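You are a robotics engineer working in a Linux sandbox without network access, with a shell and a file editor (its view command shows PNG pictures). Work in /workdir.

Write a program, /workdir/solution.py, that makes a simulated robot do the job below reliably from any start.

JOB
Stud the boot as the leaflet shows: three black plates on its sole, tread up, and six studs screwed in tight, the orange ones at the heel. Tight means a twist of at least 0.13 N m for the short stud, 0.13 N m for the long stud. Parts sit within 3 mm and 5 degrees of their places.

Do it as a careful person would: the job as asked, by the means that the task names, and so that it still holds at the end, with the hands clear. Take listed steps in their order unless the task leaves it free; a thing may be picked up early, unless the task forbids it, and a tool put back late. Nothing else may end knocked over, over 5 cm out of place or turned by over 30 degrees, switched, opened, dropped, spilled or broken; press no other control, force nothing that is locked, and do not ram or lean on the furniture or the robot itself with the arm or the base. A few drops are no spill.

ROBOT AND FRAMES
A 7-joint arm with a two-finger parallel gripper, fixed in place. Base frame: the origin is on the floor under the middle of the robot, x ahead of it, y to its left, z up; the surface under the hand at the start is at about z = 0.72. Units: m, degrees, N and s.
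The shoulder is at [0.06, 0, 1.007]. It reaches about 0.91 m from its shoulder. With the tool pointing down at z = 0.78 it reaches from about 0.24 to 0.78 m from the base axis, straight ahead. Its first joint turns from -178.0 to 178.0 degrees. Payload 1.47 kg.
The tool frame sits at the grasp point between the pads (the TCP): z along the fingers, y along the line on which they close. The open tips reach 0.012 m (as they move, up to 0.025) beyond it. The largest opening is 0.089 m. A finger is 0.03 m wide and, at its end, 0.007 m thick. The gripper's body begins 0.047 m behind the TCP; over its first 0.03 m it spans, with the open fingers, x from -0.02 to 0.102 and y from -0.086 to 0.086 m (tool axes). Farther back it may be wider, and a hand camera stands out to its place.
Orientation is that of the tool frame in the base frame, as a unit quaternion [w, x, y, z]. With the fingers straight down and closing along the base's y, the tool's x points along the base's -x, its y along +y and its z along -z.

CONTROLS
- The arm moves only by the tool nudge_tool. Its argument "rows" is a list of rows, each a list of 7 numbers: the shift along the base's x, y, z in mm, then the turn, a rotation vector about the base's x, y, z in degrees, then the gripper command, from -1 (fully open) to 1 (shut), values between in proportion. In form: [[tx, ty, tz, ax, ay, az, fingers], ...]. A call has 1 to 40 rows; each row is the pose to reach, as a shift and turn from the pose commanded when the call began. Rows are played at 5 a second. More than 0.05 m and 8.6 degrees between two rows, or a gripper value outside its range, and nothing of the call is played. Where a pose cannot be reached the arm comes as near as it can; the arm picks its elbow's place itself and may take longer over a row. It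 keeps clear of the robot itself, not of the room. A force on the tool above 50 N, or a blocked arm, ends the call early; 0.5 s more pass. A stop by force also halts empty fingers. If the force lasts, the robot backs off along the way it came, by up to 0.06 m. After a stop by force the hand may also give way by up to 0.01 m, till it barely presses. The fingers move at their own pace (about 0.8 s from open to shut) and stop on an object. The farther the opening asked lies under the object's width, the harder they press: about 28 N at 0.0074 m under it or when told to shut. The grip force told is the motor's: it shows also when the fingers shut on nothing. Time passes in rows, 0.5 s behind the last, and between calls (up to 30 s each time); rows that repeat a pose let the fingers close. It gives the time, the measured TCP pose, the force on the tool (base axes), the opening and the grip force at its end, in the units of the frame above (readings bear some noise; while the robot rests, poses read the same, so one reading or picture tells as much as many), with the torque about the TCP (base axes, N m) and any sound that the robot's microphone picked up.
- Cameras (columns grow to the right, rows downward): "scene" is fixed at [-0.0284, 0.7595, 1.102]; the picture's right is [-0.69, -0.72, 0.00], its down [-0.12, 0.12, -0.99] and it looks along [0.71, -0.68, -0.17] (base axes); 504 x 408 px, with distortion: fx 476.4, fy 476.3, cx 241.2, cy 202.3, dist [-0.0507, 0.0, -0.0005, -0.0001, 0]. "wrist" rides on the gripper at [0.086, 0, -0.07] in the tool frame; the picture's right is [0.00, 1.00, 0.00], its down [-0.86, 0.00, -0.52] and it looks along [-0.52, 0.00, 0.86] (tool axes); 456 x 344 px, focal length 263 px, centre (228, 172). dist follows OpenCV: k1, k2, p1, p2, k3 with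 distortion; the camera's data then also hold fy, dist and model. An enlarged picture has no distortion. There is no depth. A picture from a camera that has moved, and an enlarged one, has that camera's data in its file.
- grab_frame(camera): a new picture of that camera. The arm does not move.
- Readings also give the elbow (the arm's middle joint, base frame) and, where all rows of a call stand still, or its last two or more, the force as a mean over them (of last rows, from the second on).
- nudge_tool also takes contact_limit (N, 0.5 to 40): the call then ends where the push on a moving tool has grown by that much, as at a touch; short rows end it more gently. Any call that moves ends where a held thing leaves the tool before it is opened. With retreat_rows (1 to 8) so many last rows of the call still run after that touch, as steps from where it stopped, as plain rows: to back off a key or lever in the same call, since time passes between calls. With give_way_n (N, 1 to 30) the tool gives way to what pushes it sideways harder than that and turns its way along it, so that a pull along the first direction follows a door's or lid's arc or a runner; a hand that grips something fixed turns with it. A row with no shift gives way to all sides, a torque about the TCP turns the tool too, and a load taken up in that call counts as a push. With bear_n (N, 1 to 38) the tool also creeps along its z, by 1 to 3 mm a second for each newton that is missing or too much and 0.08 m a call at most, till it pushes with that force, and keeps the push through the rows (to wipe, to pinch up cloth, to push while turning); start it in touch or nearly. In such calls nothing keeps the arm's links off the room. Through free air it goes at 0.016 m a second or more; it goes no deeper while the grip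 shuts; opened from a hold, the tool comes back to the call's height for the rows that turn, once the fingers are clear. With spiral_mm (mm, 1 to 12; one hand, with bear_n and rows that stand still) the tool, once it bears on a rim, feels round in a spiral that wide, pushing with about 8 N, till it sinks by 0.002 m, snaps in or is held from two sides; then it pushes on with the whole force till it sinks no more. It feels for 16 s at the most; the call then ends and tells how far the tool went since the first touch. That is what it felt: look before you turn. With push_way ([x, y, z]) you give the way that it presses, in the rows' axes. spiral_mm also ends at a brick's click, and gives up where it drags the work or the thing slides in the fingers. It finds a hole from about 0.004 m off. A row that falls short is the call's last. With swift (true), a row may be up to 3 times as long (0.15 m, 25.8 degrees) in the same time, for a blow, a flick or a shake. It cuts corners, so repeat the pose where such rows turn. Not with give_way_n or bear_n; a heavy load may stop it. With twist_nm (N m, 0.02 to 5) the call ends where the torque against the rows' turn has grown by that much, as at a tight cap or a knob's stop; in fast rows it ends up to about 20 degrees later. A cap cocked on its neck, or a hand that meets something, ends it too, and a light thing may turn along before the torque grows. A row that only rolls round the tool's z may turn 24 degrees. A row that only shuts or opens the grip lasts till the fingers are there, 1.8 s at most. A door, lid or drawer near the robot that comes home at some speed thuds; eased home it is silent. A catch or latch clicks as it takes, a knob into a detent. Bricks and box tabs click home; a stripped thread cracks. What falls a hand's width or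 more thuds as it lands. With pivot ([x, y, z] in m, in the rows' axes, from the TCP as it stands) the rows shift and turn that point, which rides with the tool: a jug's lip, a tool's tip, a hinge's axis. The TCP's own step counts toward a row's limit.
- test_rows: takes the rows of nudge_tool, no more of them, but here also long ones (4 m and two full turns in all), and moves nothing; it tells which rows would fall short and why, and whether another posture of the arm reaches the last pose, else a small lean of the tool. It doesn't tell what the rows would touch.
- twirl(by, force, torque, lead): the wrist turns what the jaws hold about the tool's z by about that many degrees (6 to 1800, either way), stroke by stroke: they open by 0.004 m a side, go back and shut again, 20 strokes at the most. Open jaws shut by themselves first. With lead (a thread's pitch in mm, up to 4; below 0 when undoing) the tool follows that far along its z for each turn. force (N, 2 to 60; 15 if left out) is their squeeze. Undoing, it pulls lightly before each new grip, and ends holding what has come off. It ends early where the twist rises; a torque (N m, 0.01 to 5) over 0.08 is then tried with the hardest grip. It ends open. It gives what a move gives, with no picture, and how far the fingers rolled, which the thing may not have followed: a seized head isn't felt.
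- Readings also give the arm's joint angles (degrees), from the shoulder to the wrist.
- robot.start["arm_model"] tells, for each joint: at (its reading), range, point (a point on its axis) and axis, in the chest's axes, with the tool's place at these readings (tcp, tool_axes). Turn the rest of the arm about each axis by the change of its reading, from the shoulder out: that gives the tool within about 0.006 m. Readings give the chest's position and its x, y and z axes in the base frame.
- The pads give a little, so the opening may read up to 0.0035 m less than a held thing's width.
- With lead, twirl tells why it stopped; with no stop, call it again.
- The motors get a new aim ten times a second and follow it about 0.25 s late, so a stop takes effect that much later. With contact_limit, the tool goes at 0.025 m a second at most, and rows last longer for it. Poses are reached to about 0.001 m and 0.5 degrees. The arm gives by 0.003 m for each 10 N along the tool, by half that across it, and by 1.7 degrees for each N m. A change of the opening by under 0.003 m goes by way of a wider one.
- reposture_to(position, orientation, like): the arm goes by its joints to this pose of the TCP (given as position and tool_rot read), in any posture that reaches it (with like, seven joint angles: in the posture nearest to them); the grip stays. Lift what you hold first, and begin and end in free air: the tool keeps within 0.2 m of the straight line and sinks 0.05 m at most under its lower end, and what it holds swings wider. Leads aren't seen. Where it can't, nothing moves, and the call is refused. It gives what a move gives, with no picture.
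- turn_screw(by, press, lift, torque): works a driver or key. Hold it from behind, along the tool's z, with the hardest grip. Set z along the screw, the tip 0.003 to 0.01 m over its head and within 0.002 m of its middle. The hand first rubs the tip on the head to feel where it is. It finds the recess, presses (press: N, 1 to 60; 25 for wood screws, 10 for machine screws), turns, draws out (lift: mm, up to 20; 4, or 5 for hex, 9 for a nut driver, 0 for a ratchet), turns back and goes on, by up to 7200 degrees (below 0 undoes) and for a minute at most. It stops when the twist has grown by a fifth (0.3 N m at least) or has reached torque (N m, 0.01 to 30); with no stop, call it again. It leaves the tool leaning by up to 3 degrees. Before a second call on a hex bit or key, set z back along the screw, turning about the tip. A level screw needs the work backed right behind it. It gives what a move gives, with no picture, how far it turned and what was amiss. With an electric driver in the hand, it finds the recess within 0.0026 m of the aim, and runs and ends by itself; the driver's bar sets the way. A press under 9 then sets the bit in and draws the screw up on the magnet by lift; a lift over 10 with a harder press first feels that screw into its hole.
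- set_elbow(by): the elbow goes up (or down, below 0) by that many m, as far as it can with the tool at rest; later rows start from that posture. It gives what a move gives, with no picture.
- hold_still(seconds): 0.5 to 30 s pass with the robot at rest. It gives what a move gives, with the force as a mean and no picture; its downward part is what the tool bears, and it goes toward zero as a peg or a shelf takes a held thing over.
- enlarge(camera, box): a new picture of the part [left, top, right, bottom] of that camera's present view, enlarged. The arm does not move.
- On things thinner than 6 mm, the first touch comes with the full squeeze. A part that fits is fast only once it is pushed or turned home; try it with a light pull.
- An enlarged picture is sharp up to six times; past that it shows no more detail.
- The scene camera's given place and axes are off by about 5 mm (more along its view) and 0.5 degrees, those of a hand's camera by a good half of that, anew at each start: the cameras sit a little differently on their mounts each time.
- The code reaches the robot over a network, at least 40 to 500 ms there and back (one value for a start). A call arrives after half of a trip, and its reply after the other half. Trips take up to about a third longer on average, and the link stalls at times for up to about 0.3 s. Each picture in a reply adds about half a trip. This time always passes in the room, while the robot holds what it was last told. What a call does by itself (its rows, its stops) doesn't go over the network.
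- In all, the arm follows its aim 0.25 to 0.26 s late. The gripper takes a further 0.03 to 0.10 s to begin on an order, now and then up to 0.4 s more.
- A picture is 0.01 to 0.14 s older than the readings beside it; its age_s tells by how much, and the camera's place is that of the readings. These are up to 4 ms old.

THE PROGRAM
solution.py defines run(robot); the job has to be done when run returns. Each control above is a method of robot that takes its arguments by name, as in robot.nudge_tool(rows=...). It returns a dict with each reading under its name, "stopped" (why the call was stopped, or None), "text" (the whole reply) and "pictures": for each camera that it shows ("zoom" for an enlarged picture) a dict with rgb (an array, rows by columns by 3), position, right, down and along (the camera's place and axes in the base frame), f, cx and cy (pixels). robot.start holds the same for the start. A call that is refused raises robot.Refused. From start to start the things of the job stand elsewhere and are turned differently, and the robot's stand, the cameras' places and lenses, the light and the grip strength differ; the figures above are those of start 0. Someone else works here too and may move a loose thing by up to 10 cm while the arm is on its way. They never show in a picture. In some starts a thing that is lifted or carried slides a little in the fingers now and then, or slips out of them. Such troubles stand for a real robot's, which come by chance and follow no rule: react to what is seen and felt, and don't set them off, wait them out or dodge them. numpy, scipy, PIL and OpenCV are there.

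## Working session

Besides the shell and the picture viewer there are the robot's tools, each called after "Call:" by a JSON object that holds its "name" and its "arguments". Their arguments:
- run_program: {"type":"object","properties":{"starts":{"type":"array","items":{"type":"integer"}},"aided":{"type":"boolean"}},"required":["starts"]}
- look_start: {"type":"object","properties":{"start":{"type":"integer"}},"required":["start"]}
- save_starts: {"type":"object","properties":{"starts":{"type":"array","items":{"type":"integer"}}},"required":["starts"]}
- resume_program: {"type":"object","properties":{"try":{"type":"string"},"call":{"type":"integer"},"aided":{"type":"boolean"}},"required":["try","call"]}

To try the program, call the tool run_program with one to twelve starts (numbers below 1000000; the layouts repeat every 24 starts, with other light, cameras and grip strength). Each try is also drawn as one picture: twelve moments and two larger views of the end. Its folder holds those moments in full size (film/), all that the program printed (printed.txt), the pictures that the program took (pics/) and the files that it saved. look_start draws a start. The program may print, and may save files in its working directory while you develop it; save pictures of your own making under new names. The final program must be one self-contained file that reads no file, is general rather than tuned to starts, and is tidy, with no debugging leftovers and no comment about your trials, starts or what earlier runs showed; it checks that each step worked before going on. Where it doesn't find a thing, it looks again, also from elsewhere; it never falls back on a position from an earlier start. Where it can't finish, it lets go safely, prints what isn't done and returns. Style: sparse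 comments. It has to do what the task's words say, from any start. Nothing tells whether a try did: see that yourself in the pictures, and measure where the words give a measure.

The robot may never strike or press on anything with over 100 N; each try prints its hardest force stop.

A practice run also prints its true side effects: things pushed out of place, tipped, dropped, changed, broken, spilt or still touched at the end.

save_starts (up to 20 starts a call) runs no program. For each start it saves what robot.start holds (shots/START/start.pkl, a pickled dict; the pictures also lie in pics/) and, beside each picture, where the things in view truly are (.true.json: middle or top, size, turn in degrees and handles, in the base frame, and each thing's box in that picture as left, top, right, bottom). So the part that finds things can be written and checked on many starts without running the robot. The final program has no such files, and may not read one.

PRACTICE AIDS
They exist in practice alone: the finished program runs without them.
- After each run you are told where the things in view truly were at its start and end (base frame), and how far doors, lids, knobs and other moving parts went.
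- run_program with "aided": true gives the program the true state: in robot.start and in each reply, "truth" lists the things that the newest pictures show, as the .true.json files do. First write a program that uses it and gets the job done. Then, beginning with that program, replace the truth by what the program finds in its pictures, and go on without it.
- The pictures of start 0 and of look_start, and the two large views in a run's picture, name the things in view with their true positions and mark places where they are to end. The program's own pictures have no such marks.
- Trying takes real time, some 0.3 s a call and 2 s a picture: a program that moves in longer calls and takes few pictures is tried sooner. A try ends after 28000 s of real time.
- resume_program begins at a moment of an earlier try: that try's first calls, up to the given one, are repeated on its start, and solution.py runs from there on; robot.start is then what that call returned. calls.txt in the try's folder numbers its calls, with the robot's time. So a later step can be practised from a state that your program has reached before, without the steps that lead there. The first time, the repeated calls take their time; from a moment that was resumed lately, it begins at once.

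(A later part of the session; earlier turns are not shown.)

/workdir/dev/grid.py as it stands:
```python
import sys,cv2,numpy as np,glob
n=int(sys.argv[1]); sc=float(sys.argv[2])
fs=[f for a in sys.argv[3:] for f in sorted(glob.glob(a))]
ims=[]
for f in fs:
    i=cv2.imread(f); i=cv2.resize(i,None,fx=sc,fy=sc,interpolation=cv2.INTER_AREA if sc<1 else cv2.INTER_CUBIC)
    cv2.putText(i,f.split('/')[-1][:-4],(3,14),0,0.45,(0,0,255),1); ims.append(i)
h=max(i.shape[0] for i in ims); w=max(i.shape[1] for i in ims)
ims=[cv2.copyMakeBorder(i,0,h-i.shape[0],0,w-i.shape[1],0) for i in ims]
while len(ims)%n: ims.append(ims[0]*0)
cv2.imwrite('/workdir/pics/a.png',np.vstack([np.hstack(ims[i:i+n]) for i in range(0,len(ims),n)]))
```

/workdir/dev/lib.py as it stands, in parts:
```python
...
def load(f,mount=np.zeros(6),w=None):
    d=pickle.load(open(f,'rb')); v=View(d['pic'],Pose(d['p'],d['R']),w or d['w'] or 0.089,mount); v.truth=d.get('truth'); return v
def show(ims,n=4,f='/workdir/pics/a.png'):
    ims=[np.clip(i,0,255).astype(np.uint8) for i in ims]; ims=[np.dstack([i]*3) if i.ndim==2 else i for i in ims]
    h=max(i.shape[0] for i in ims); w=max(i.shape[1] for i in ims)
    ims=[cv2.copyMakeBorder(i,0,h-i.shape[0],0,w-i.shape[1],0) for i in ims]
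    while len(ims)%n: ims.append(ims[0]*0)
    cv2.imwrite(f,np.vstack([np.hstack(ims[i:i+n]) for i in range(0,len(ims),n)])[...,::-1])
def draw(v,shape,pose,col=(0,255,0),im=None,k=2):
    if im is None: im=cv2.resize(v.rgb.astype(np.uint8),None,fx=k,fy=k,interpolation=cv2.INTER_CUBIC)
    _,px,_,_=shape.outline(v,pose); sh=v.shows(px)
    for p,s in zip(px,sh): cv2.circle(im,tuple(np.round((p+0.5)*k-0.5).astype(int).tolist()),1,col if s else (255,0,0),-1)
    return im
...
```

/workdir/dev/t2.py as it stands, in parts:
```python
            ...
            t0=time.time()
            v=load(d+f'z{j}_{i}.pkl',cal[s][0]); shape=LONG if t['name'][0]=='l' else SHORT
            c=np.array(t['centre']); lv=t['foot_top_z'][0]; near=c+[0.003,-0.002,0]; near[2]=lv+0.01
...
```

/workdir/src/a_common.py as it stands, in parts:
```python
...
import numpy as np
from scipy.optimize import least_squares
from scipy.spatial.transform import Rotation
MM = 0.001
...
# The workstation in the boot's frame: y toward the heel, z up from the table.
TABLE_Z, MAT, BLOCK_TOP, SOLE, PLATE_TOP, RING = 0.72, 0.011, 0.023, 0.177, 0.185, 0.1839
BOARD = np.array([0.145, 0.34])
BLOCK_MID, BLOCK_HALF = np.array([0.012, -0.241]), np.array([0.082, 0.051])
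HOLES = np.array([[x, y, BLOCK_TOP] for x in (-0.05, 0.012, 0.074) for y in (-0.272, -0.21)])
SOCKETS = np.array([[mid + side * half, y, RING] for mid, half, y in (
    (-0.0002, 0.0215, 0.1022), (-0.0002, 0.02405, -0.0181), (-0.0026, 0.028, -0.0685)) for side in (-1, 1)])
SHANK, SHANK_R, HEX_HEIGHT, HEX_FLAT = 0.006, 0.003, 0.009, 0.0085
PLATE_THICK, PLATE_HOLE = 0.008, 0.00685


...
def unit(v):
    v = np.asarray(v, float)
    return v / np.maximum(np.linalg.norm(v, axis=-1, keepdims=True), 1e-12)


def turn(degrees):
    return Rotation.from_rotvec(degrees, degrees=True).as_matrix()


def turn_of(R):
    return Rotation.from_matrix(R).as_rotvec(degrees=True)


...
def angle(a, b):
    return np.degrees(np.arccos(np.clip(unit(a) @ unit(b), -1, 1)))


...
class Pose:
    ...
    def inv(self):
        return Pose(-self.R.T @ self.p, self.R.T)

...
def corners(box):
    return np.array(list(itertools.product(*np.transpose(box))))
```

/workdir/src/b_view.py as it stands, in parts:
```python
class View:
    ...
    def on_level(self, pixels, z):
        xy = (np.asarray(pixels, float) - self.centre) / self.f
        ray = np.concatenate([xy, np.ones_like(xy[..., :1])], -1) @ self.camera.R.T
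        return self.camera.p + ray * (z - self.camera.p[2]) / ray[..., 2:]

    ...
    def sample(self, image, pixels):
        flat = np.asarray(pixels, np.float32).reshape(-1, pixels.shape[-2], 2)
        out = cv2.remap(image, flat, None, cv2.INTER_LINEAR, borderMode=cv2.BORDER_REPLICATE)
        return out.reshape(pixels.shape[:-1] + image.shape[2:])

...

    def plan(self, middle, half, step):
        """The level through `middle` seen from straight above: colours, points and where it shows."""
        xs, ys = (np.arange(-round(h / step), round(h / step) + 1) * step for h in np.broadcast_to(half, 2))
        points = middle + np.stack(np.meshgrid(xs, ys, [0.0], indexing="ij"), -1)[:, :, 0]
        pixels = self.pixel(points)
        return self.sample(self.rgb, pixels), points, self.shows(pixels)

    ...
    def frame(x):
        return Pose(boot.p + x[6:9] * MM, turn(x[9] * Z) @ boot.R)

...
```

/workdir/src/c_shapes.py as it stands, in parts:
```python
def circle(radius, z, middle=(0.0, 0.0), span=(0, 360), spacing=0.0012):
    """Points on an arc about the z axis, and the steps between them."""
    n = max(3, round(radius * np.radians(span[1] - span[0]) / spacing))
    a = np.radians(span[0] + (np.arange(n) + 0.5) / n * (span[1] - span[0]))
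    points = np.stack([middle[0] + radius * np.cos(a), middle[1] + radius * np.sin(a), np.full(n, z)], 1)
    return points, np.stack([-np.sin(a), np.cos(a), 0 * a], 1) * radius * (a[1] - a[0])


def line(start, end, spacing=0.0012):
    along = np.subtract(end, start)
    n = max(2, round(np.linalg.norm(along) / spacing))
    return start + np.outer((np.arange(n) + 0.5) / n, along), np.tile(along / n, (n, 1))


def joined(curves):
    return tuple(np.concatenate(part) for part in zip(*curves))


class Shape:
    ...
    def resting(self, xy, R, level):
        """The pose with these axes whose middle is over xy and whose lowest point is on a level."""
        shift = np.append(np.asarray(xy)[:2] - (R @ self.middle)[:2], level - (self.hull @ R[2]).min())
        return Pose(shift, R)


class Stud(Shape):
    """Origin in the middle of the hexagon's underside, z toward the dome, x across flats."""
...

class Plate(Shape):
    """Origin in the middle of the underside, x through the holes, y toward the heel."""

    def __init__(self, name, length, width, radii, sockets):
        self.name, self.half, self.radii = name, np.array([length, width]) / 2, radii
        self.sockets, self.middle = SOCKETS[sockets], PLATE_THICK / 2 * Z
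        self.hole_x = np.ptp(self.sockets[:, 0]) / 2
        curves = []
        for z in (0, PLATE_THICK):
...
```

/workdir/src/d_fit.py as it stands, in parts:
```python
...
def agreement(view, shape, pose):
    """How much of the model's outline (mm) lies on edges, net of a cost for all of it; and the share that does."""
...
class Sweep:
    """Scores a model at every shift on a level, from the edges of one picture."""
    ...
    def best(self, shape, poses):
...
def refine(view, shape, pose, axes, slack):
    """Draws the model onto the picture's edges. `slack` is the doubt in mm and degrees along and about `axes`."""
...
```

View /workdir/pics/a.png

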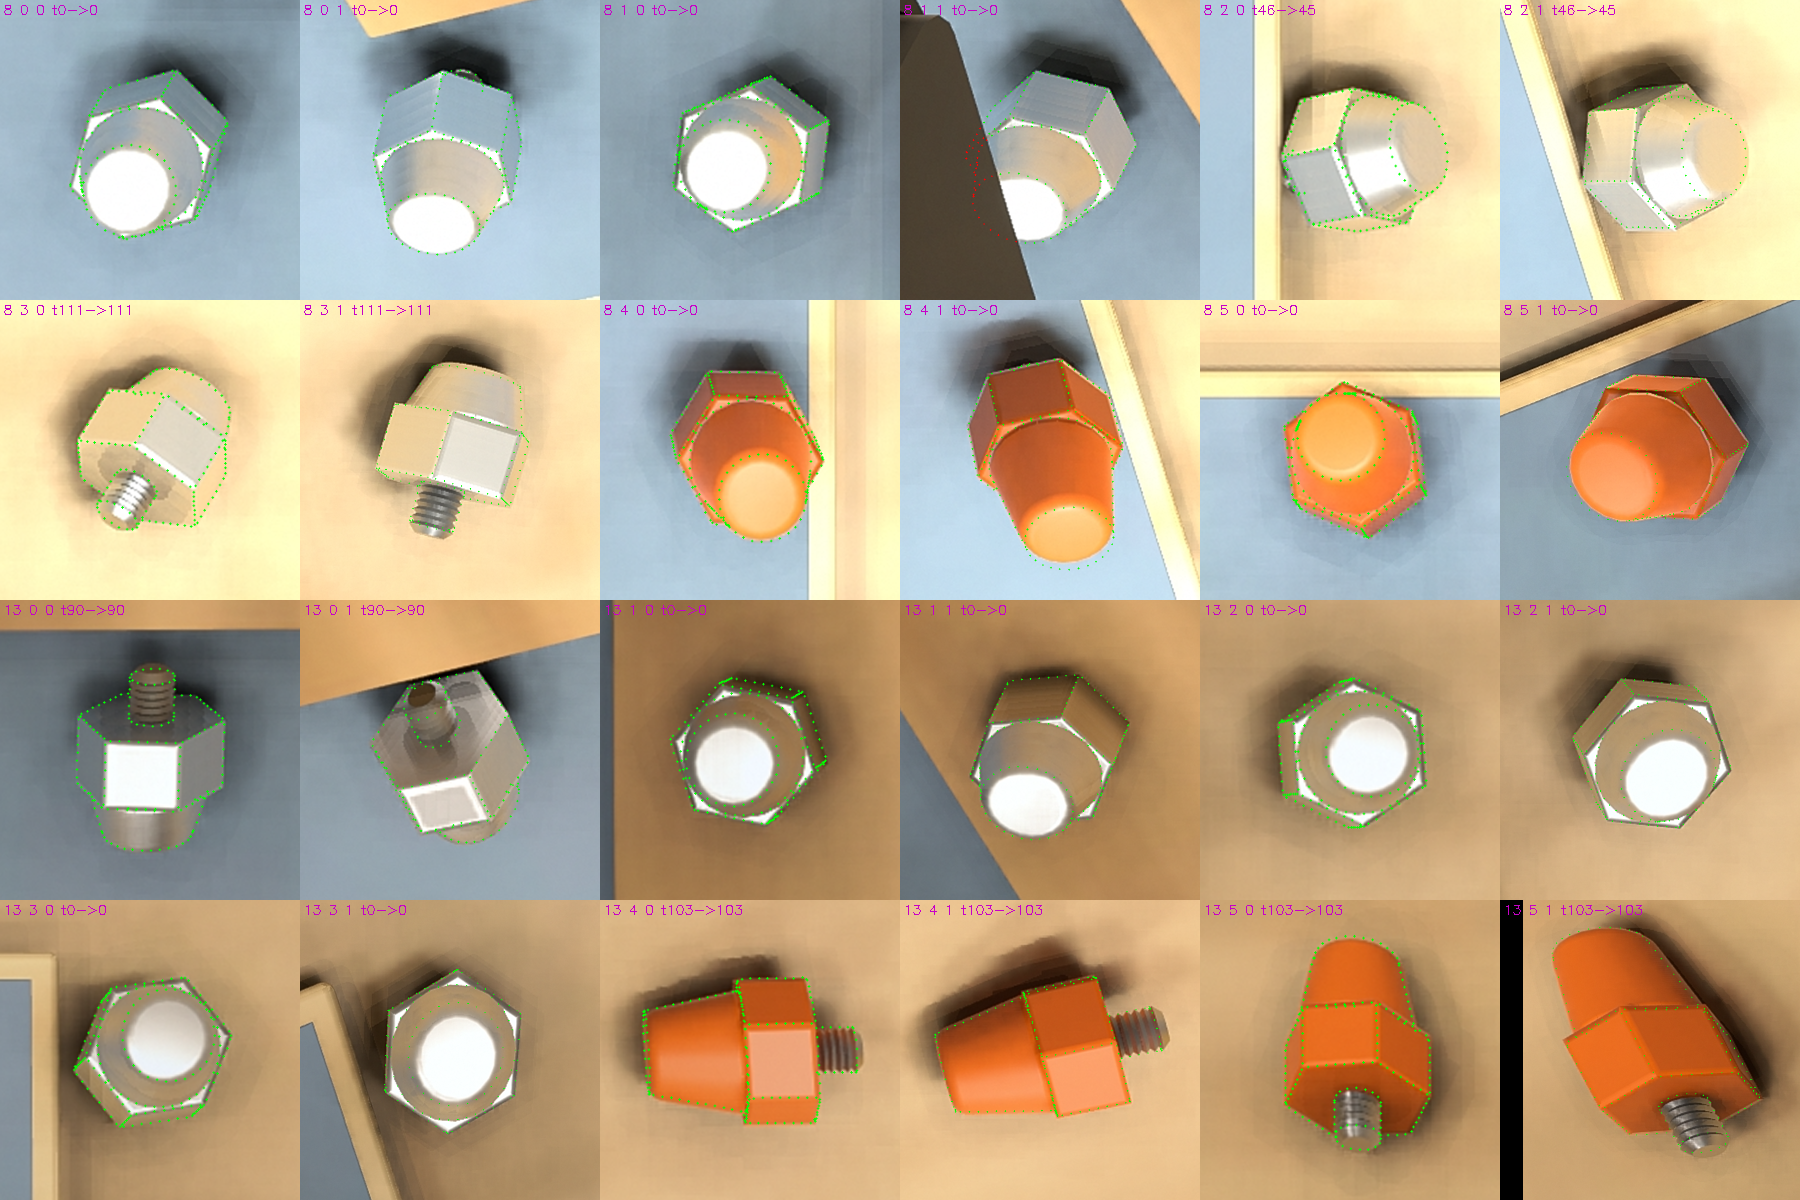

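```bash
cd /workdir && cat > dev/t3.py <<'E'
exec(open('/workdir/dev/lib.py').read())
d=pickle.load(open('/workdir/shots/23/start.pkl','rb'))
p=d['pictures']['scene']; print({k:v for k,v in p.items() if k!='rgb'})
print(d.keys()); print(d['text'][:1500])
print(d['arm_model'])
E
python3 dev/t3.py; ls runs/008_start0 runs/006_start0 runs/005_start0; python3 dev/grid.py 3 1.2 'shots/0/pics/000_scene.png' 'shots/9/pics/000_scene.png' 'shots/23/pics/000_scene.png' 'runs/006_start0/a7.png' 'runs/006_start0/a9.png' 'runs/006_start0/a3.png'
```

```text
{'position': array([-0.117 ,  0.6441,  1.1944]), 'right': array([-0.6476, -0.7619,  0.    ]), 'down': array([-0.1974,  0.1677, -0.9659]), 'along': array([ 0.7359, -0.6255, -0.259 ]), 'f': 468.4, 'cx': 241.2, 'cy': 202.3, 'fy': 468.3, 'dist': array([-0.0507,  0.    , -0.0005, -0.0001,  0.    ]), 'model': 'radial', 'age_s': 0.043}
dict_keys(['stopped', 'text', 'time_s', 'position', 'tool_rot', 'ft_force', 'moment', 'gripper_width', 'grip_force', 'joint angles', 'elbow', 'chest position', 'chest axes', 'pictures', 'arm_model'])
time_s: 0.0
position: [0.3949, -0.1212, 1.1794]
tool_rot: [0.0, 0.0, 1.0, 0.0]
ft_force: [-0.4, 0.3, -0.2]
moment: [0.03, 0.0, 0.01]
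gripper_width: 0.0888
grip_force: 0.1
joint angles: [-27.6, -19.5, 5.7, 101.2, 1.9, 98.2, 158.1]
elbow: [0.0206, 0.0294, 1.3008]
chest position: [-0.0001, -0.0001, 1.0071]
chest axes: [[1.0, 0.0, 0.0], [0.0, 1.0, 0.0], [0.0, 0.0, 1.0]]
{'at': [-27.58, -19.49, 5.73, 101.16, 1.93, 98.23, 158.1], 'range': [[-175.0, 175.0], [-116.0, 118.0], [-175.0, 175.0], [-3.0, 181.0], [-175.0, 175.0], [-95.0, 178.0], [-175.0, 175.0]], 'point': [[0.06, 0.0, 0.0], [0.06, 0.0, 0.0], [-0.0267, 0.0453, 0.2762], [0.0194, 0.0271, 0.2936], [0.3246, -0.0928, 0.4193], [0.3246, -0.0928, 0.4193], [0.3951, -0.1211, 0.3223]], 'axis': [[0.0, 0.0, 1.0], [0.4629, 0.8864, 0.0], [-0.2958, 0.1545, 0.9427], [0.3772, 0.9255, -0.0333], [0.9183, -0.3691, 0.1432], [0.373, 0.9279, 0.0], [0.0, 0.0, -1.0]], 'slides': [False, False, False, False, False, False, False], 'tcp': [0.3951, -0.1211, 0.1726], 'tool_axes': [[-1.0, 0.0, 0.0], [0.0, 1.0, 0.0], [0.0, 0.0, -1.0]]}
runs/005_start0:
b0.pkl
b0.png
b1.pkl
b1.png
b2.pkl
b2.png
b3.pkl
b3.png
b4.pkl
b4.png
b5.pkl
b5.png
b6.pkl
b6.png
b7.pkl
b7.png
bz0.pkl
bz0.png
bz1.pkl
bz1.png
bz2.pkl
bz2.png
bz3.pkl
bz3.png
bz4.pkl
bz4.png
bz5.pkl
bz5.png
bz6.pkl
bz6.png
bz7.pkl
bz7.png
calls.txt
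film
film.png
k0.pkl
k0.png
k1.pkl
k1.png
k2.pkl
k2.png
kz0.pkl
kz0.png
kz1.pkl
kz1.png
kz2.pkl
kz2.png
leaf.pkl
leaf.png
p0.pkl
p0.png
p1.pkl
p1.png
p2.pkl
p2.png
pics
printed.txt
pz0.pkl
pz0.png
pz1.pkl
pz1.png
pz2.pkl
pz2.png
sc0.pkl
sc0.png
sc90.pkl
sc90.png
scz0.pkl
scz0.png
scz90.pkl
scz90.png
solution.py

runs/006_start0:
a0.pkl
a0.png
a1.pkl
a1.png
a2.pkl
a2.png
a3.pkl
a3.png
a4.pkl
a4.png
a5.pkl
a5.png
a6.pkl
a6.png
a7.pkl
a7.png
a8.pkl
a8.png
a9.pkl
a9.png
a9w.pkl
a9w.png
b0.pkl
b0.png
b1.pkl
b1.png
b2.pkl
b2.png
b3.pkl
b3.png
calls.txt
film
film.png
pics
printed.txt
solution.py

runs/008_start0:
a0.pkl
a0.png
a0w.pkl
a0w.png
a1.pkl
a1.png
a2.pkl
a2.png
a2w.pkl
a2w.png
a3.pkl
a3.png
a3w.pkl
a3w.png
a4.pkl
a4.png
a4w.pkl
a4w.png
a5.pkl
a5.png
a6.pkl
a6.png
a7.pkl
a7.png
a8.pkl
a8.png
a9.pkl
a9.png
a9w.pkl
a9w.png
calls.txt
film
film.png
pics
printed.txt
solution.py
```

View /workdir/pics/a.png

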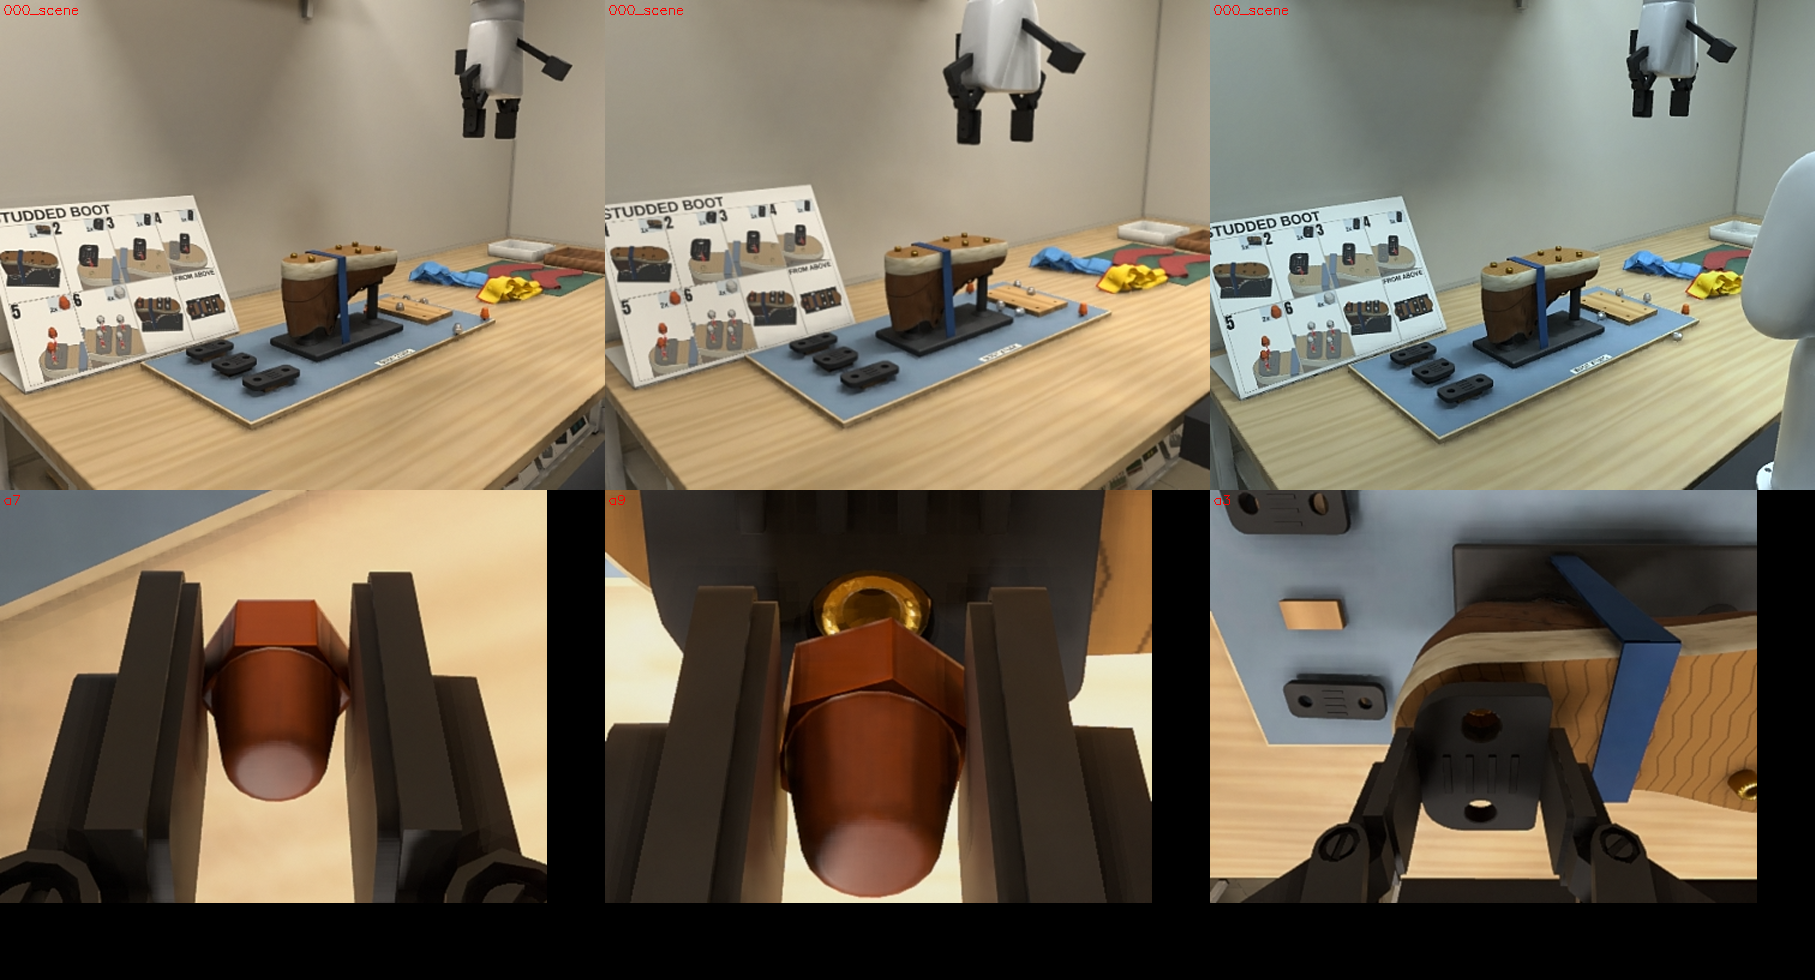

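```bash
cd /workdir && python3 - <<'E'
s=open('src/c_shapes.py').read()
a=s.index("class Plate(Shape):")
s=s[:a]+'''class Slab(Shape):
    """A flat part with holes. Origin in the middle of its underside; `radii` round its -y and +y corners."""

    def __init__(self, name, size, radii, holes, hole_radius):
        self.name, self.radii, self.hole_radius = name, radii, hole_radius
        self.half, self.top = np.array(size[:2]) / 2, size[2]
        self.place = holes.mean(0) * [1, 1, 0]
        self.holes, self.middle = (holes - self.place)[:, :2], self.top / 2 * Z
        (x, y), curves = self.half, []
        for z in (0, self.top):
            for k, sign in enumerate(np.array([[1, 1], [-1, 1], [-1, -1], [1, -1]])):
                radius = radii[int(sign[1] > 0)]
                curves.append(circle(radius, z, sign * (self.half - radius), (90 * k, 90 * k + 90)))
            for side, radius in zip((-1, 1), radii):
                curves.append(line([radius - x, side * y, z], [x - radius, side * y, z], 0.002))
                curves.append(line([side * x, radii[0] - y, z], [side * x, y - radii[1], z], 0.002))
            curves += [circle(hole_radius, z, hole) for hole in self.holes]
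        self.fixed = joined(curves)
        self.hull = self.fixed[0]

    def edges(self, eye):
        return self.fixed

    def solid(self, points, skin=0.0001):
        radius = np.where(points[..., 1] > 0, self.radii[1], self.radii[0])
        beyond = np.maximum(np.abs(points[..., :2]) - self.half + radius[..., None], 0)
        to_hole = np.linalg.norm(points[..., None, :2] - self.holes, axis=-1).min(-1)
        return ((np.linalg.norm(beyond, axis=-1) < radius - skin) & (to_hole > self.hole_radius + skin)
                & (points[..., 2] > skin) & (points[..., 2] < self.top - skin))

    def rests(self):
        return [[turn(yaw * Z) for yaw in np.arange(0, 180 if self.radii[0] == self.radii[1] else 360, 4)]]


PLATES = (Slab("heel plate", (0.067, 0.046, 0.008), (0.004, 0.018), SOCKETS[0:2], 0.00685),
          Slab("ball plate", (0.082, 0.038, 0.008), (0.009, 0.009), SOCKETS[2:4], 0.00685),
          Slab("toe plate", (0.092, 0.038, 0.008), (0.009, 0.009), SOCKETS[4:6], 0.00685))
BLOCK = Slab("block", (0.164, 0.101, BLOCK_TOP - MAT), (0.0005, 0.0005), HOLES, 0.00365)
LONG = Stud("long stud", 0.0217, 0.0054, True, (0, 103, 180))
SHORT = Stud("short stud", 0.016, 0.006, False, (0, 45, 90, 111, 180))
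'''
open('src/c_shapes.py','w').write(s)
s=open('src/a_common.py').read()
s=s.replace("PLATE_THICK, PLATE_HOLE = 0.008, 0.00685\n","")
open('src/a_common.py','w').write(s)
E
cat > dev/t4.py <<'E'
exec(open('/workdir/dev/lib.py').read())
cal=pickle.load(open('/workdir/dev/cal.pkl','rb'))
ims=[]
for s in (8,13,15,6):
    d=f'/workdir/runs/009_start{s}/'; T=pickle.load(open(d+'truth.pkl','rb')); boot=Pose(*cal[s][1:])
    for j,t in enumerate(T['plates']):
        t0=time.time(); v=load(d+f'p{j}.pkl',cal[s][0]); c=np.array(t['centre'])-[0,0,0.001]; near=c+[0.008,-0.005,-0.004]
        sw=Sweep(v,near,0.02,0.055,0.001); res=[]
        for shape in PLATES:
            f=sw.best(shape,[shape.resting(near,R,near[2]-0.004) for R in shape.rests()[0]])
            p=f[0][1]
            for k in range(2): p=refine(v,shape,p,np.eye(3),[5,5,8,1,1,5])
            res.append((*agreement(v,shape,p),p,shape))
        res.sort(key=lambda r:-r[0]); p=res[0][2]; shape=res[0][3]
        print(s,t['name'],t['yaw'],[(r[3].name[:4],round(r[0]),float(round(r[1],2))) for r in res],((p@shape.middle-c)*1000).round(1),turn_of(p.R).round(1),round(time.time()-t0,2))
        ims.append(draw(v,shape,p,k=1))
    v=load(d+'s1.pkl',cal[s][0]); p0=boot@Pose(BLOCK.place+MAT*Z,np.eye(3)); p=refine(v,BLOCK,p0,np.eye(3),[2,2,0.1,.1,.1,1])
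    print('   block',((p.p-p0.p)*1000).round(1),((p.p-T['B']-BLOCK.place)[:2]*1000).round(1),turn_of(p.R).round(2),agreement(v,BLOCK,p)); ims.append(draw(v,BLOCK,p,k=1))
show(ims,4)
E
python3 dev/t4.py
```

```text
8 toe plate -2.0 [('toe ', 288, 0.91), ('ball', 151, 0.64), ('heel', 34, 0.38)] [-1.6  0.1 -0.7] [-1.  -0.9 87.9] 1.0
8 heel plate 3.0 [('heel', 225, 0.84), ('ball', 36, 0.38), ('toe ', 17, 0.34)] [-1.7 -0.4 -1.2] [ 0.5  0.7 92.6] 0.78
8 ball plate 0.0 [('ball', 291, 0.95), ('toe ', 170, 0.66), ('heel', 48, 0.41)] [-1.4 -0.2 -0.9] [-0.6 -0.7 89.9] 0.83
   block [ 0.7  0.1 -0.1] [-0.9 -0.1] [-0.02 -0.07 -0.21] (np.float64(577.7953318120627), np.float64(0.9338972085389909))
13 toe plate -2.0 [('toe ', 287, 0.9), ('ball', 153, 0.64), ('heel', 35, 0.38)] [-0.9  0.3 -0.2] [-1.  -1.1 87.9] 0.78
13 heel plate 3.0 [('heel', 231, 0.86), ('ball', 35, 0.38), ('toe ', 11, 0.32)] [-0.8 -0.1  0.2] [-0.2 -0.3 92.6] 0.73
13 ball plate 0.0 [('ball', 290, 0.95), ('toe ', 169, 0.66), ('heel', 74, 0.48)] [-0.6  0.  -0.1] [-0.8 -1.1 90. ] 0.71
   block [ 0.4 -0.2 -0.1] [-0.5  0. ] [-0.06 -0.1  -0.07] (np.float64(549.25853943853), np.float64(0.8999190851700395))
15 toe plate -2.0 [('toe ', 281, 0.89), ('ball', 144, 0.62), ('heel', 28, 0.37)] [ 0.6 -0.7 -0.9] [-1.1 -1.  88.2] 0.81
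15 heel plate 3.0 [('heel', 235, 0.86), ('ball', 35, 0.38), ('toe ', 16, 0.33)] [ 0.4 -0.8 -1.1] [ 0.8  1.  92.9] 0.88
15 ball plate 0.0 [('ball', 286, 0.94), ('toe ', 172, 0.66), ('heel', -1, 0.3)] [ 0.9 -0.1 -0.6] [-0.7 -1.  90.3] 0.76
   block [-0.7 -0.3 -0.2] [ 0.9 -0.4] [-0.05 -0.24  0.14] (np.float64(551.6523062408442), np.float64(0.9028344203790607))
6 toe plate -2.0 [('toe ', 266, 0.86), ('ball', 128, 0.59), ('heel', 17, 0.34)] [-1.7 -0.  -1.1] [-1.  -0.7 88.1] 0.74
6 heel plate 3.0 [('heel', 219, 0.83), ('ball', 11, 0.32), ('toe ', 8, 0.32)] [-1.5 -0.3 -0.7] [ 0.1 -0.  92.7] 0.73
6 ball plate 0.0 [('ball', 284, 0.94), ('toe ', 161, 0.64), ('heel', 67, 0.46)] [-1.3  0.1 -0.7] [-0.5 -1.  90.1] 0.76
   block [-0.2 -0.2 -0. ] [-1.2 -0. ] [ 0.1  -0.14 -0.05] (np.float64(530.3296584079633), np.float64(0.8791109934886718))
```

View /workdir/pics/a.png

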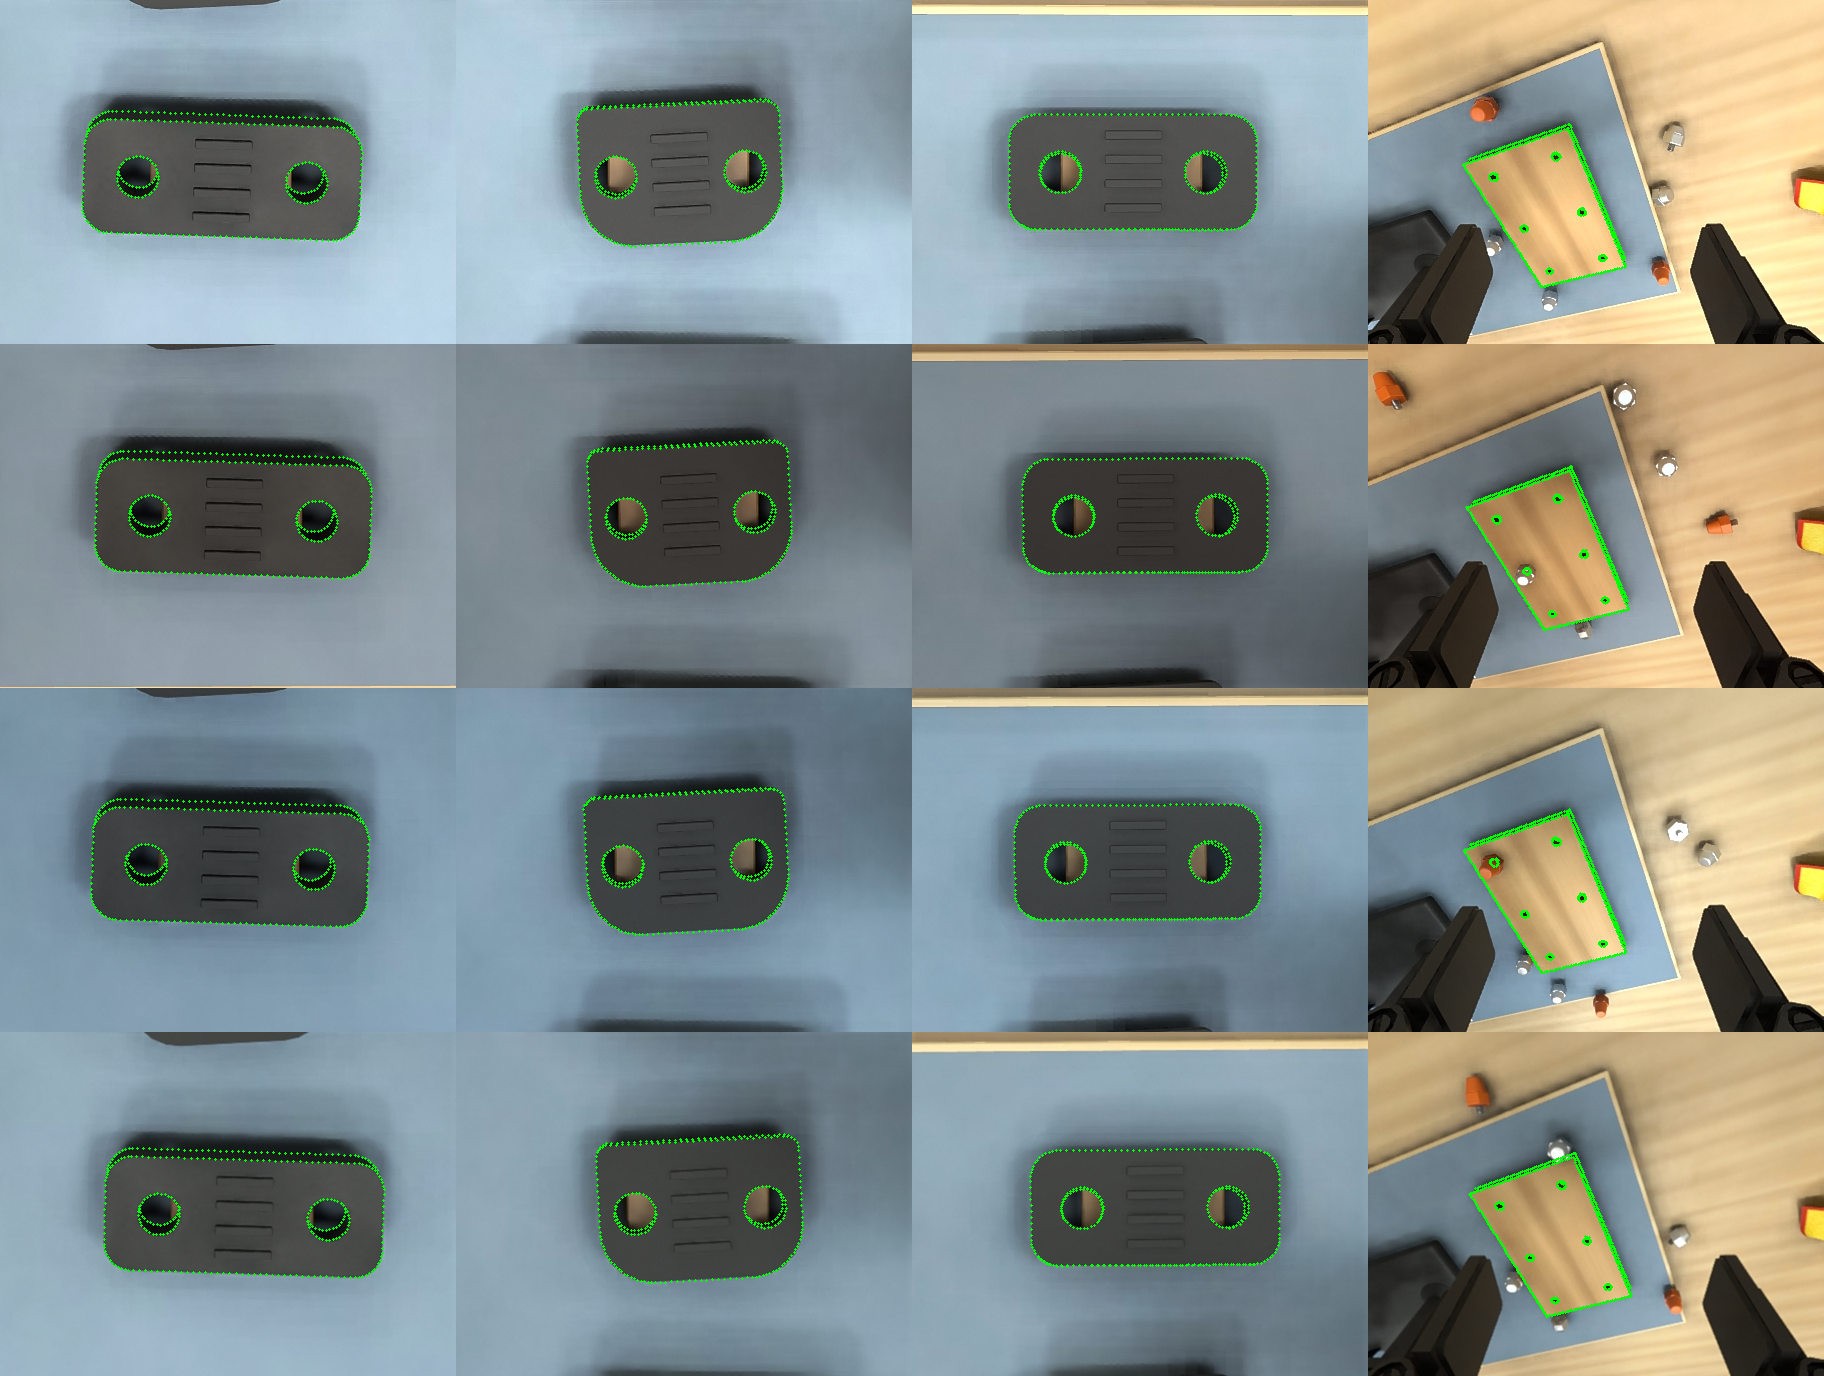

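```bash
cd /workdir && cat > src/e_station.py <<'E'
@dataclass(eq=False)
class Sighting:
    shape: Shape
    pose: Pose
    eye: np.ndarray = None

    @property
    def middle(self):
        return self.pose @ self.shape.middle

    @property
    def tilt(self):
        return angle(self.pose.R[:, 2], Z)


def box_distance(points, boxes):
    """Signed distance from each point to each box."""
    beyond = np.abs(points[..., None, :] - boxes.mean(1)) - np.diff(boxes, axis=1)[:, 0] / 2
    return np.linalg.norm(beyond.clip(0), axis=-1) + beyond.max(-1).clip(max=0)


class Station:
    """What stands on the table, as boxes in the boot's frame."""

    BOOT = np.array([((-0.052, -0.11, 0.025), (0.052, 0.142, SOLE)),
                     ((-0.042, -0.128, 0.115), (0.038, -0.11, SOLE)),
                     ((-0.03, -0.141, 0.125), (0.026, -0.128, SOLE)),
                     ((-0.059, 0.04, 0.025), (0.059, 0.066, SOLE + 0.002))])
    LEAFLET = np.array([((0.15 + 0.4 * z, 0.02, z), (0.4, 0.56, z + 0.04)) for z in np.arange(0, 0.27, 0.04)])
    ROOM = np.array([((-0.4, -1.2, 0), (0.5, -0.465, 0.065)),
                     ((0.34, -1.2, 0), (0.6, 0.6, 1.2)),
                     ((0.17, -1.2, 0.6), (0.6, 0.6, 1.2))])

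    def __init__(self, boot):
        self.boot, self.parts = boot, []
        self.block = boot @ Pose(BLOCK.place + MAT * Z, np.eye(3))

    def box_of(self, shape, pose):
        points = (self.boot.inv() @ pose) @ shape.hull
        return np.array([points.min(0), points.max(0)])

    def floors(self):
        return np.array([((-0.42, -1.2, -0.1), (0.5, 0.6, 0)), ((*-BOARD, 0), (*BOARD, MAT)),
                         self.box_of(BLOCK, self.block), ((-0.06, -0.126, 0), (0.06, 0.13, 0.025))])

    def obstacles(self, but=None):
        parts = [self.box_of(part.shape, part.pose) for part in self.parts if part is not but]
        return np.concatenate([self.floors(), self.BOOT, self.LEAFLET, self.ROOM, np.reshape(parts, (-1, 2, 3))])

    def holes(self):
        return self.block @ np.c_[BLOCK.holes, np.full(6, BLOCK.top)]

    def seat(self, plate):
        return self.boot @ Pose(plate.place + SOLE * Z, np.eye(3))

    def level(self, height):
        return self.boot.p[2] + height

    def bears(self, shape, pose, level):
        """Whether a part with this pose would rest on that level, and not in something or in the air."""
        points = (self.boot.inv() @ pose) @ shape.hull
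        if level > self.level(SOLE - 0.01):
            return box_distance(points.mean(0) * [1, 1, 0] + SOLE * Z, self.BOOT).min() < MM
        if isinstance(shape, Stud) and abs(level - self.level(BLOCK_TOP - SHANK)) < MM:
            return pose.R[2, 2] > 0.95 and np.linalg.norm(self.holes() - pose.p, axis=1).min() < 0.003
        gap = box_distance(points, self.floors()).min()
        return -0.002 < gap < (0.001 if isinstance(shape, Stud) else RISER - MAT + MM)

    def levels(self, shape, near):
        if near[2] > self.level(SOLE - 0.05):
            return self.level(np.array([SOLE, PLATE_TOP]))
        return self.level(np.array([0, MAT, BLOCK_TOP, BLOCK_TOP - SHANK if isinstance(shape, Stud) else RISER]))


def orange_share(view, shape, pose):
    body = shape.hull[shape.hull[:, 2] > 0] * [0.6, 0.6, 0.9]
    pixels = view.pixel(pose @ body)
    red, green, _ = view.sample(view.rgb, pixels).T
    shown = view.shows(pixels)
    return ((red > 1.55 * green + 5) & shown).sum() / max(shown.sum(), 1)


def identify(view, station, shapes, near, within, earlier=None):
    """The part that rests near a point, or None. An earlier sighting helps to tell on which level."""
    size = max(np.linalg.norm(shape.hull - shape.middle, axis=1).max() for shape in shapes)
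    sweep = Sweep(view, near, within, 1.3 * size, 0.0005 if size < 0.02 else 0.001)
    guesses = []
    for shape in shapes:
        for group in shape.rests():
            for score, pose in sweep.best(shape, [Pose(near - R @ shape.middle, R) for R in group])[:2]:
                if not isinstance(shape, Stud) or shape.orange == (orange_share(view, shape, pose) > 0.4):
                    guesses.append((score, shape, pose))
    best = 0, None
    for _, shape, guess in sorted(guesses, key=lambda g: -g[0])[:4]:
        pixel = view.pixel(guess @ shape.middle)
        for level in station.levels(shape, near):
            height = (shape.resting(near, guess.R, level) @ shape.middle)[2]
            pose = shape.resting(view.on_level(pixel, height), guess.R, level)
            pose = refine(view, shape, pose, np.eye(3), [2, 2, 0.1, 0.5, 0.5, 6])
            score, share = agreement(view, shape, pose)
            if share < 0.55 or score < 30 or not station.bears(shape, pose, level):
                continue
            if earlier is not None and earlier.eye is not None:
                off_ray = np.cross(pose @ shape.middle - earlier.eye, unit(earlier.middle - earlier.eye))
                score -= 3 * min(np.linalg.norm(off_ray) / MM, 6)
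            if score > best[0]:
                best = score, Sighting(shape, pose, view.camera.p)
    return best[1]


def peaks(strength, points, apart, least):
    tops = np.argwhere((strength >= cv2.dilate(strength, np.ones((apart, apart)))) & (strength > least))
    return [points[i, j] for i, j in sorted(tops, key=lambda top: -strength[tuple(top)])]


def open_ground(view, station, height):
    """A plan of the table in the boot's axes, and where neither the boot nor the leaflet hides it."""
    below = np.append(view.on_level(view.centre, station.level(height))[:2], station.level(height))
    rgb, points, shows = view.plan(below, 0.36, 0.002, station.boot.R)
    local, eye = station.boot.inv() @ points, station.boot.inv() @ view.camera.p
    shows &= (box_distance(local, np.concatenate([station.LEAFLET[:1], station.ROOM])).min(-1) > 0)
    for up in np.arange(0.025, SOLE, 0.015) + SOLE % 0.015:
        shows &= box_distance(local + (eye - local) * (up - height) / (eye[2] - height), station.BOOT).min(-1) > 0.006
    return rgb, points, shows


def stud_spots(view, station):
    """Places that differ from their surroundings on all four sides."""
    rgb, points, shows = open_ground(view, station, MAT + 0.008)
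    image = np.log(rgb + 25)
    differences = []
    for axis in (0, 1):
        around = median_filter(image, size=np.roll([11, 1, 1], axis))
        differences += [np.linalg.norm(image - np.roll(around, shift, axis), axis=2) for shift in (-13, 13)]
    odd = np.minimum(np.min(differences, 0), 0.5) * cv2.erode(shows.astype(np.uint8), np.ones((3, 3)))
    return peaks(cv2.GaussianBlur(odd.astype(np.float32), (0, 0), 2.5) * shows, points, 9, 0.1)


def plate_spots(view, station):
    """Dark places as wide as a plate."""
    rgb, points, shows = open_ground(view, station, RISER + 0.004)
    light = rgb.max(2)
    shows &= box_distance(station.boot.inv() @ points, station.floors()[3:])[..., 0] > 0.006
    dark = (light < 0.6 * np.median(light[shows])) & shows
    return peaks(cv2.GaussianBlur(dark.astype(np.float32), (0, 0), 7) * shows, points, 21, 0.35)
E
python3 - <<'E'
s=open('/workdir/src/b_view.py').read()
s=s.replace("def plan(self, middle, half, step):","def plan(self, middle, half, step, axes=np.eye(3)):")
s=s.replace("""points = middle + np.stack(np.meshgrid(xs, ys, [0.0], indexing="ij"), -1)[:, :, 0]""","""points = middle + np.stack(np.meshgrid(xs, ys, [0.0], indexing="ij"), -1)[:, :, 0] @ axes.T""")
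open('/workdir/src/b_view.py','w').write(s)
s=open('/workdir/src/a_common.py').read()
s=s.replace("TABLE_Z, MAT, BLOCK_TOP, SOLE, PLATE_TOP, RING = 0.72, 0.011, 0.023,","TABLE_Z = 0.72\nMAT, RISER, BLOCK_TOP, SOLE, PLATE_TOP, RING = 0.011, 0.021, 0.023,")
s=s.replace("BLOCK_MID, BLOCK_HALF = np.array([0.012, -0.241]), np.array([0.082, 0.051])\n","")
s=s.replace("from scipy.optimize","from scipy.ndimage import median_filter\nfrom scipy.optimize")
open('/workdir/src/a_common.py','w').write(s)
E
cat > dev/t5.py <<'E'
exec(open('/workdir/dev/lib.py').read())
cal=pickle.load(open('/workdir/dev/cal.pkl','rb'))
ims=[]
for s in (8,13,15,6):
    d=f'/workdir/runs/009_start{s}/'; T=pickle.load(open(d+'truth.pkl','rb')); st=Station(Pose(*cal[s][1:]))
    for n,f in (('s0',stud_spots),('s1',stud_spots),('p',plate_spots),('over',plate_spots)):
        v=load(d+n+'.pkl',cal[s][0]); t0=time.time(); P=f(v,st); im=v.rgb.astype(np.uint8).copy()
        C=np.array([t['centre'] for t in T['studs' if n[0]=='s' else 'plates']])
        print(s,n,[int(np.linalg.norm((C-p)[:,:2],axis=1).min()*1000) for p in P],round(time.time()-t0,2))
        for k,p in enumerate(P):
            u=tuple(v.pixel(p).round().astype(int).tolist()); cv2.circle(im,u,10,(0,255,0),1); cv2.putText(im,str(k),(u[0]+10,u[1]),0,0.4,(255,0,0),1)
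        ims.append(im)
    if 1:
      for j,t in enumerate(T['studs']):
        e=None
        for i in (0,1):
            v=load(d+f'z{j}_{i}.pkl',cal[s][0]); c=np.array(t['centre']); t0=time.time()
            near=v.on_level(v.pixel(c),0.739)+[0.003,0.002,0]
            e=identify(v,st,(LONG,SHORT),near,0.012,e)
            print('   ',t['name'],t['tilt'],e and (e.shape.name,round(e.tilt),((e.middle-c)*1000).round(1)),round(time.time()-t0,2))
show(ims,4)
E
python3 dev/t5.py
```

```text
8 s0 [1, 1, 10, 10, 7, 6, 68, 62, 39, 42, 45, 68, 68, 18, 63, 78, 131, 64, 114, 36, 59, 53, 31] 1.62
8 s1 [3, 3, 11, 9, 16, 57, 14, 18, 74, 73, 65, 42, 107, 46, 38, 64, 78, 64, 66, 99, 33, 86, 35, 44, 38, 75] 1.52
8 p [2, 3, 1, 95] 1.34
8 over [1, 7, 5, 474, 559] 1.35
    short stud 0 ('short stud', 0, array([-0.9,  0.3, -0.3])) 0.93
    short stud 0 ('short stud', 0, array([-0.9,  0.8, -0.3])) 0.82
    short stud 0 ('short stud', 0, array([-0.5,  0.1, -0.3])) 0.95
    short stud 0 ('short stud', 0, array([-0.5,  0.4, -0.3])) 0.95
    short stud 46 ('short stud', 45, array([-1.4, -1. ,  0.2])) 0.92
    short stud 46 ('short stud', 45, array([-1.3, -0.8,  0.2])) 1.01
    short stud 111 ('short stud', 111, array([-0.7, -0.5,  0. ])) 0.99
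    short stud 111 ('short stud', 111, array([-0.4, -0.4,  0. ])) 1.02
    long stud 0 ('long stud', 0, array([-1.2,  0. , -0.5])) 1.01
    long stud 0 ('long stud', 0, array([-1.4,  0.5, -0.5])) 1.1
    long stud 0 ('long stud', 0, array([-0.7, -0.3, -0.5])) 1.02
    long stud 0 ('long stud', 0, array([-0.5, -0.2, -0.5])) 1.18
13 s0 [6, 9, 7, 2, 3, 1, 99, 25, 69, 62, 39, 87, 43, 53, 61, 74, 167, 78, 145, 75, 190, 78, 76, 89, 62, 80, 65, 64] 1.71
13 s1 [12, 12, 4, 1, 15, 1, 85, 72, 10, 84, 113, 137, 41, 154, 61, 87, 60, 66, 51, 71, 88, 73, 33, 42, 52, 97] 1.61
13 p [3, 4, 2, 91] 1.65
13 over [14, 8, 3, 430, 429, 428, 427, 426, 425, 423, 422, 421, 420, 419, 418, 417, 415, 414, 413, 412, 411, 410, 409, 408, 407, 406, 405, 404, 403, 402, 401, 400, 399, 398, 397, 396, 395] 1.5
    short stud 90 ('short stud', 90, array([-0.2, -0.2,  1.1])) 0.95
    short stud 90 ('short stud', 90, array([ 0.6, -0.3,  1.1])) 0.98
    short stud 0 ('short stud', 0, array([-0. , -0. ,  0.6])) 0.88
    short stud 0 ('short stud', 0, array([ 0.1, -0.1,  0.6])) 0.84
    short stud 0 ('short stud', 0, array([-0.5, -0.2,  0.6])) 0.94
    short stud 0 ('short stud', 0, array([-0.4,  0.1,  0.6])) 0.97
    short stud 0 ('short stud', 0, array([-0.4, -0.3,  0.6])) 0.96
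    short stud 0 ('short stud', 0, array([-0.3,  0. ,  0.6])) 1.01
    long stud 103 ('long stud', 103, array([-0.1,  0.1,  0.1])) 0.93
    long stud 103 ('long stud', 103, array([-0. ,  0.3,  0.1])) 0.92
    long stud 103 ('long stud', 103, array([ 0. , -1.1,  0.1])) 0.94
    long stud 103 ('long stud', 103, array([-0.1, -0.9,  0.1])) 0.99
15 s0 [4, 2, 5, 10, 2, 11, 11, 5, 84, 32, 61, 61, 94, 86, 87, 25, 132, 56, 156, 90, 186, 74] 1.64
15 s1 [4, 3, 13, 12, 16, 12, 82, 16, 60, 84, 26, 87, 129, 101, 62, 92, 30, 31, 98, 109, 23] 1.42
15 p [4, 6, 5] 1.32
15 over [1, 3, 5, 385] 1.55
    short stud 0 ('short stud', 0, array([ 0.6, -0.5,  0.1])) 0.89
    short stud 0 ('short stud', 0, array([ 0.6, -0.8,  0.1])) 0.94
    short stud 0 ('short stud', 0, array([ 0.5, -0.3,  0.1])) 0.97
    short stud 0 ('short stud', 0, array([ 0.5, -0.5,  0.1])) 0.88
    short stud 45 ('short stud', 45, array([ 1.5, -0.7,  0.7])) 0.94
    short stud 45 ('short stud', 45, array([ 1.7, -0.7,  0.7])) 0.92
    short stud 180 ('short stud', 180, array([1.1, 0.2, 0.1])) 0.92
    short stud 180 ('short stud', 180, array([1.3, 0.2, 0.1])) 1.01
    long stud 0 ('long stud', 0, array([ 0.8, -0.7, -0. ])) 1.05
    long stud 0 ('long stud', 0, array([ 0.7, -0.8, -0. ])) 0.97
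    long stud 0 ('long stud', 0, array([ 0.6, -0.1,  1. ])) 0.9
    long stud 0 ('long stud', 0, array([ 0.7, -0.2,  1. ])) 0.95
6 s0 [5, 2, 7, 8, 7, 0, 89, 81, 35, 31, 92, 35, 71, 30, 42, 54, 148, 35, 34] 1.56
6 s1 [7, 2, 3, 16, 6, 6, 14, 9, 70, 89, 33, 32, 76, 81, 33, 91, 70, 108, 141, 129, 69, 45, 59, 35, 51] 1.62
6 p [3, 1, 1] 1.43
6 over [8, 10, 7, 415, 414] 1.36
    short stud 90 ('short stud', 90, array([-1.6,  0.4,  0.5])) 0.84
    short stud 90 ('short stud', 90, array([-1.6, -0.1,  0.5])) 0.71
    short stud 0 ('short stud', 0, array([-0.9,  0.4, -0. ])) 0.73
    short stud 0 ('short stud', 0, array([-1.4,  0.4, -0. ])) 0.69
    short stud 90 ('short stud', 90, array([-0.7,  0.2,  0.5])) 0.86
    short stud 90 ('short stud', 90, array([-0.4,  0. ,  0.5])) 0.7
    short stud 0 ('short stud', 0, array([-0.9,  0.3, -0. ])) 0.64
    short stud 0 ('short stud', 0, array([-1.1,  0.2, -0. ])) 0.74
    long stud 0 ('long stud', 0, array([-1.2,  0.2, -0.2])) 0.81
    long stud 0 ('long stud', 0, array([-1.6,  0. , -0.2])) 0.71
    long stud 103 ('long stud', 103, array([-1.1,  0.1, -0.5])) 0.67
    long stud 103 ('long stud', 103, array([-1. , -0.3, -0.5])) 0.75
```

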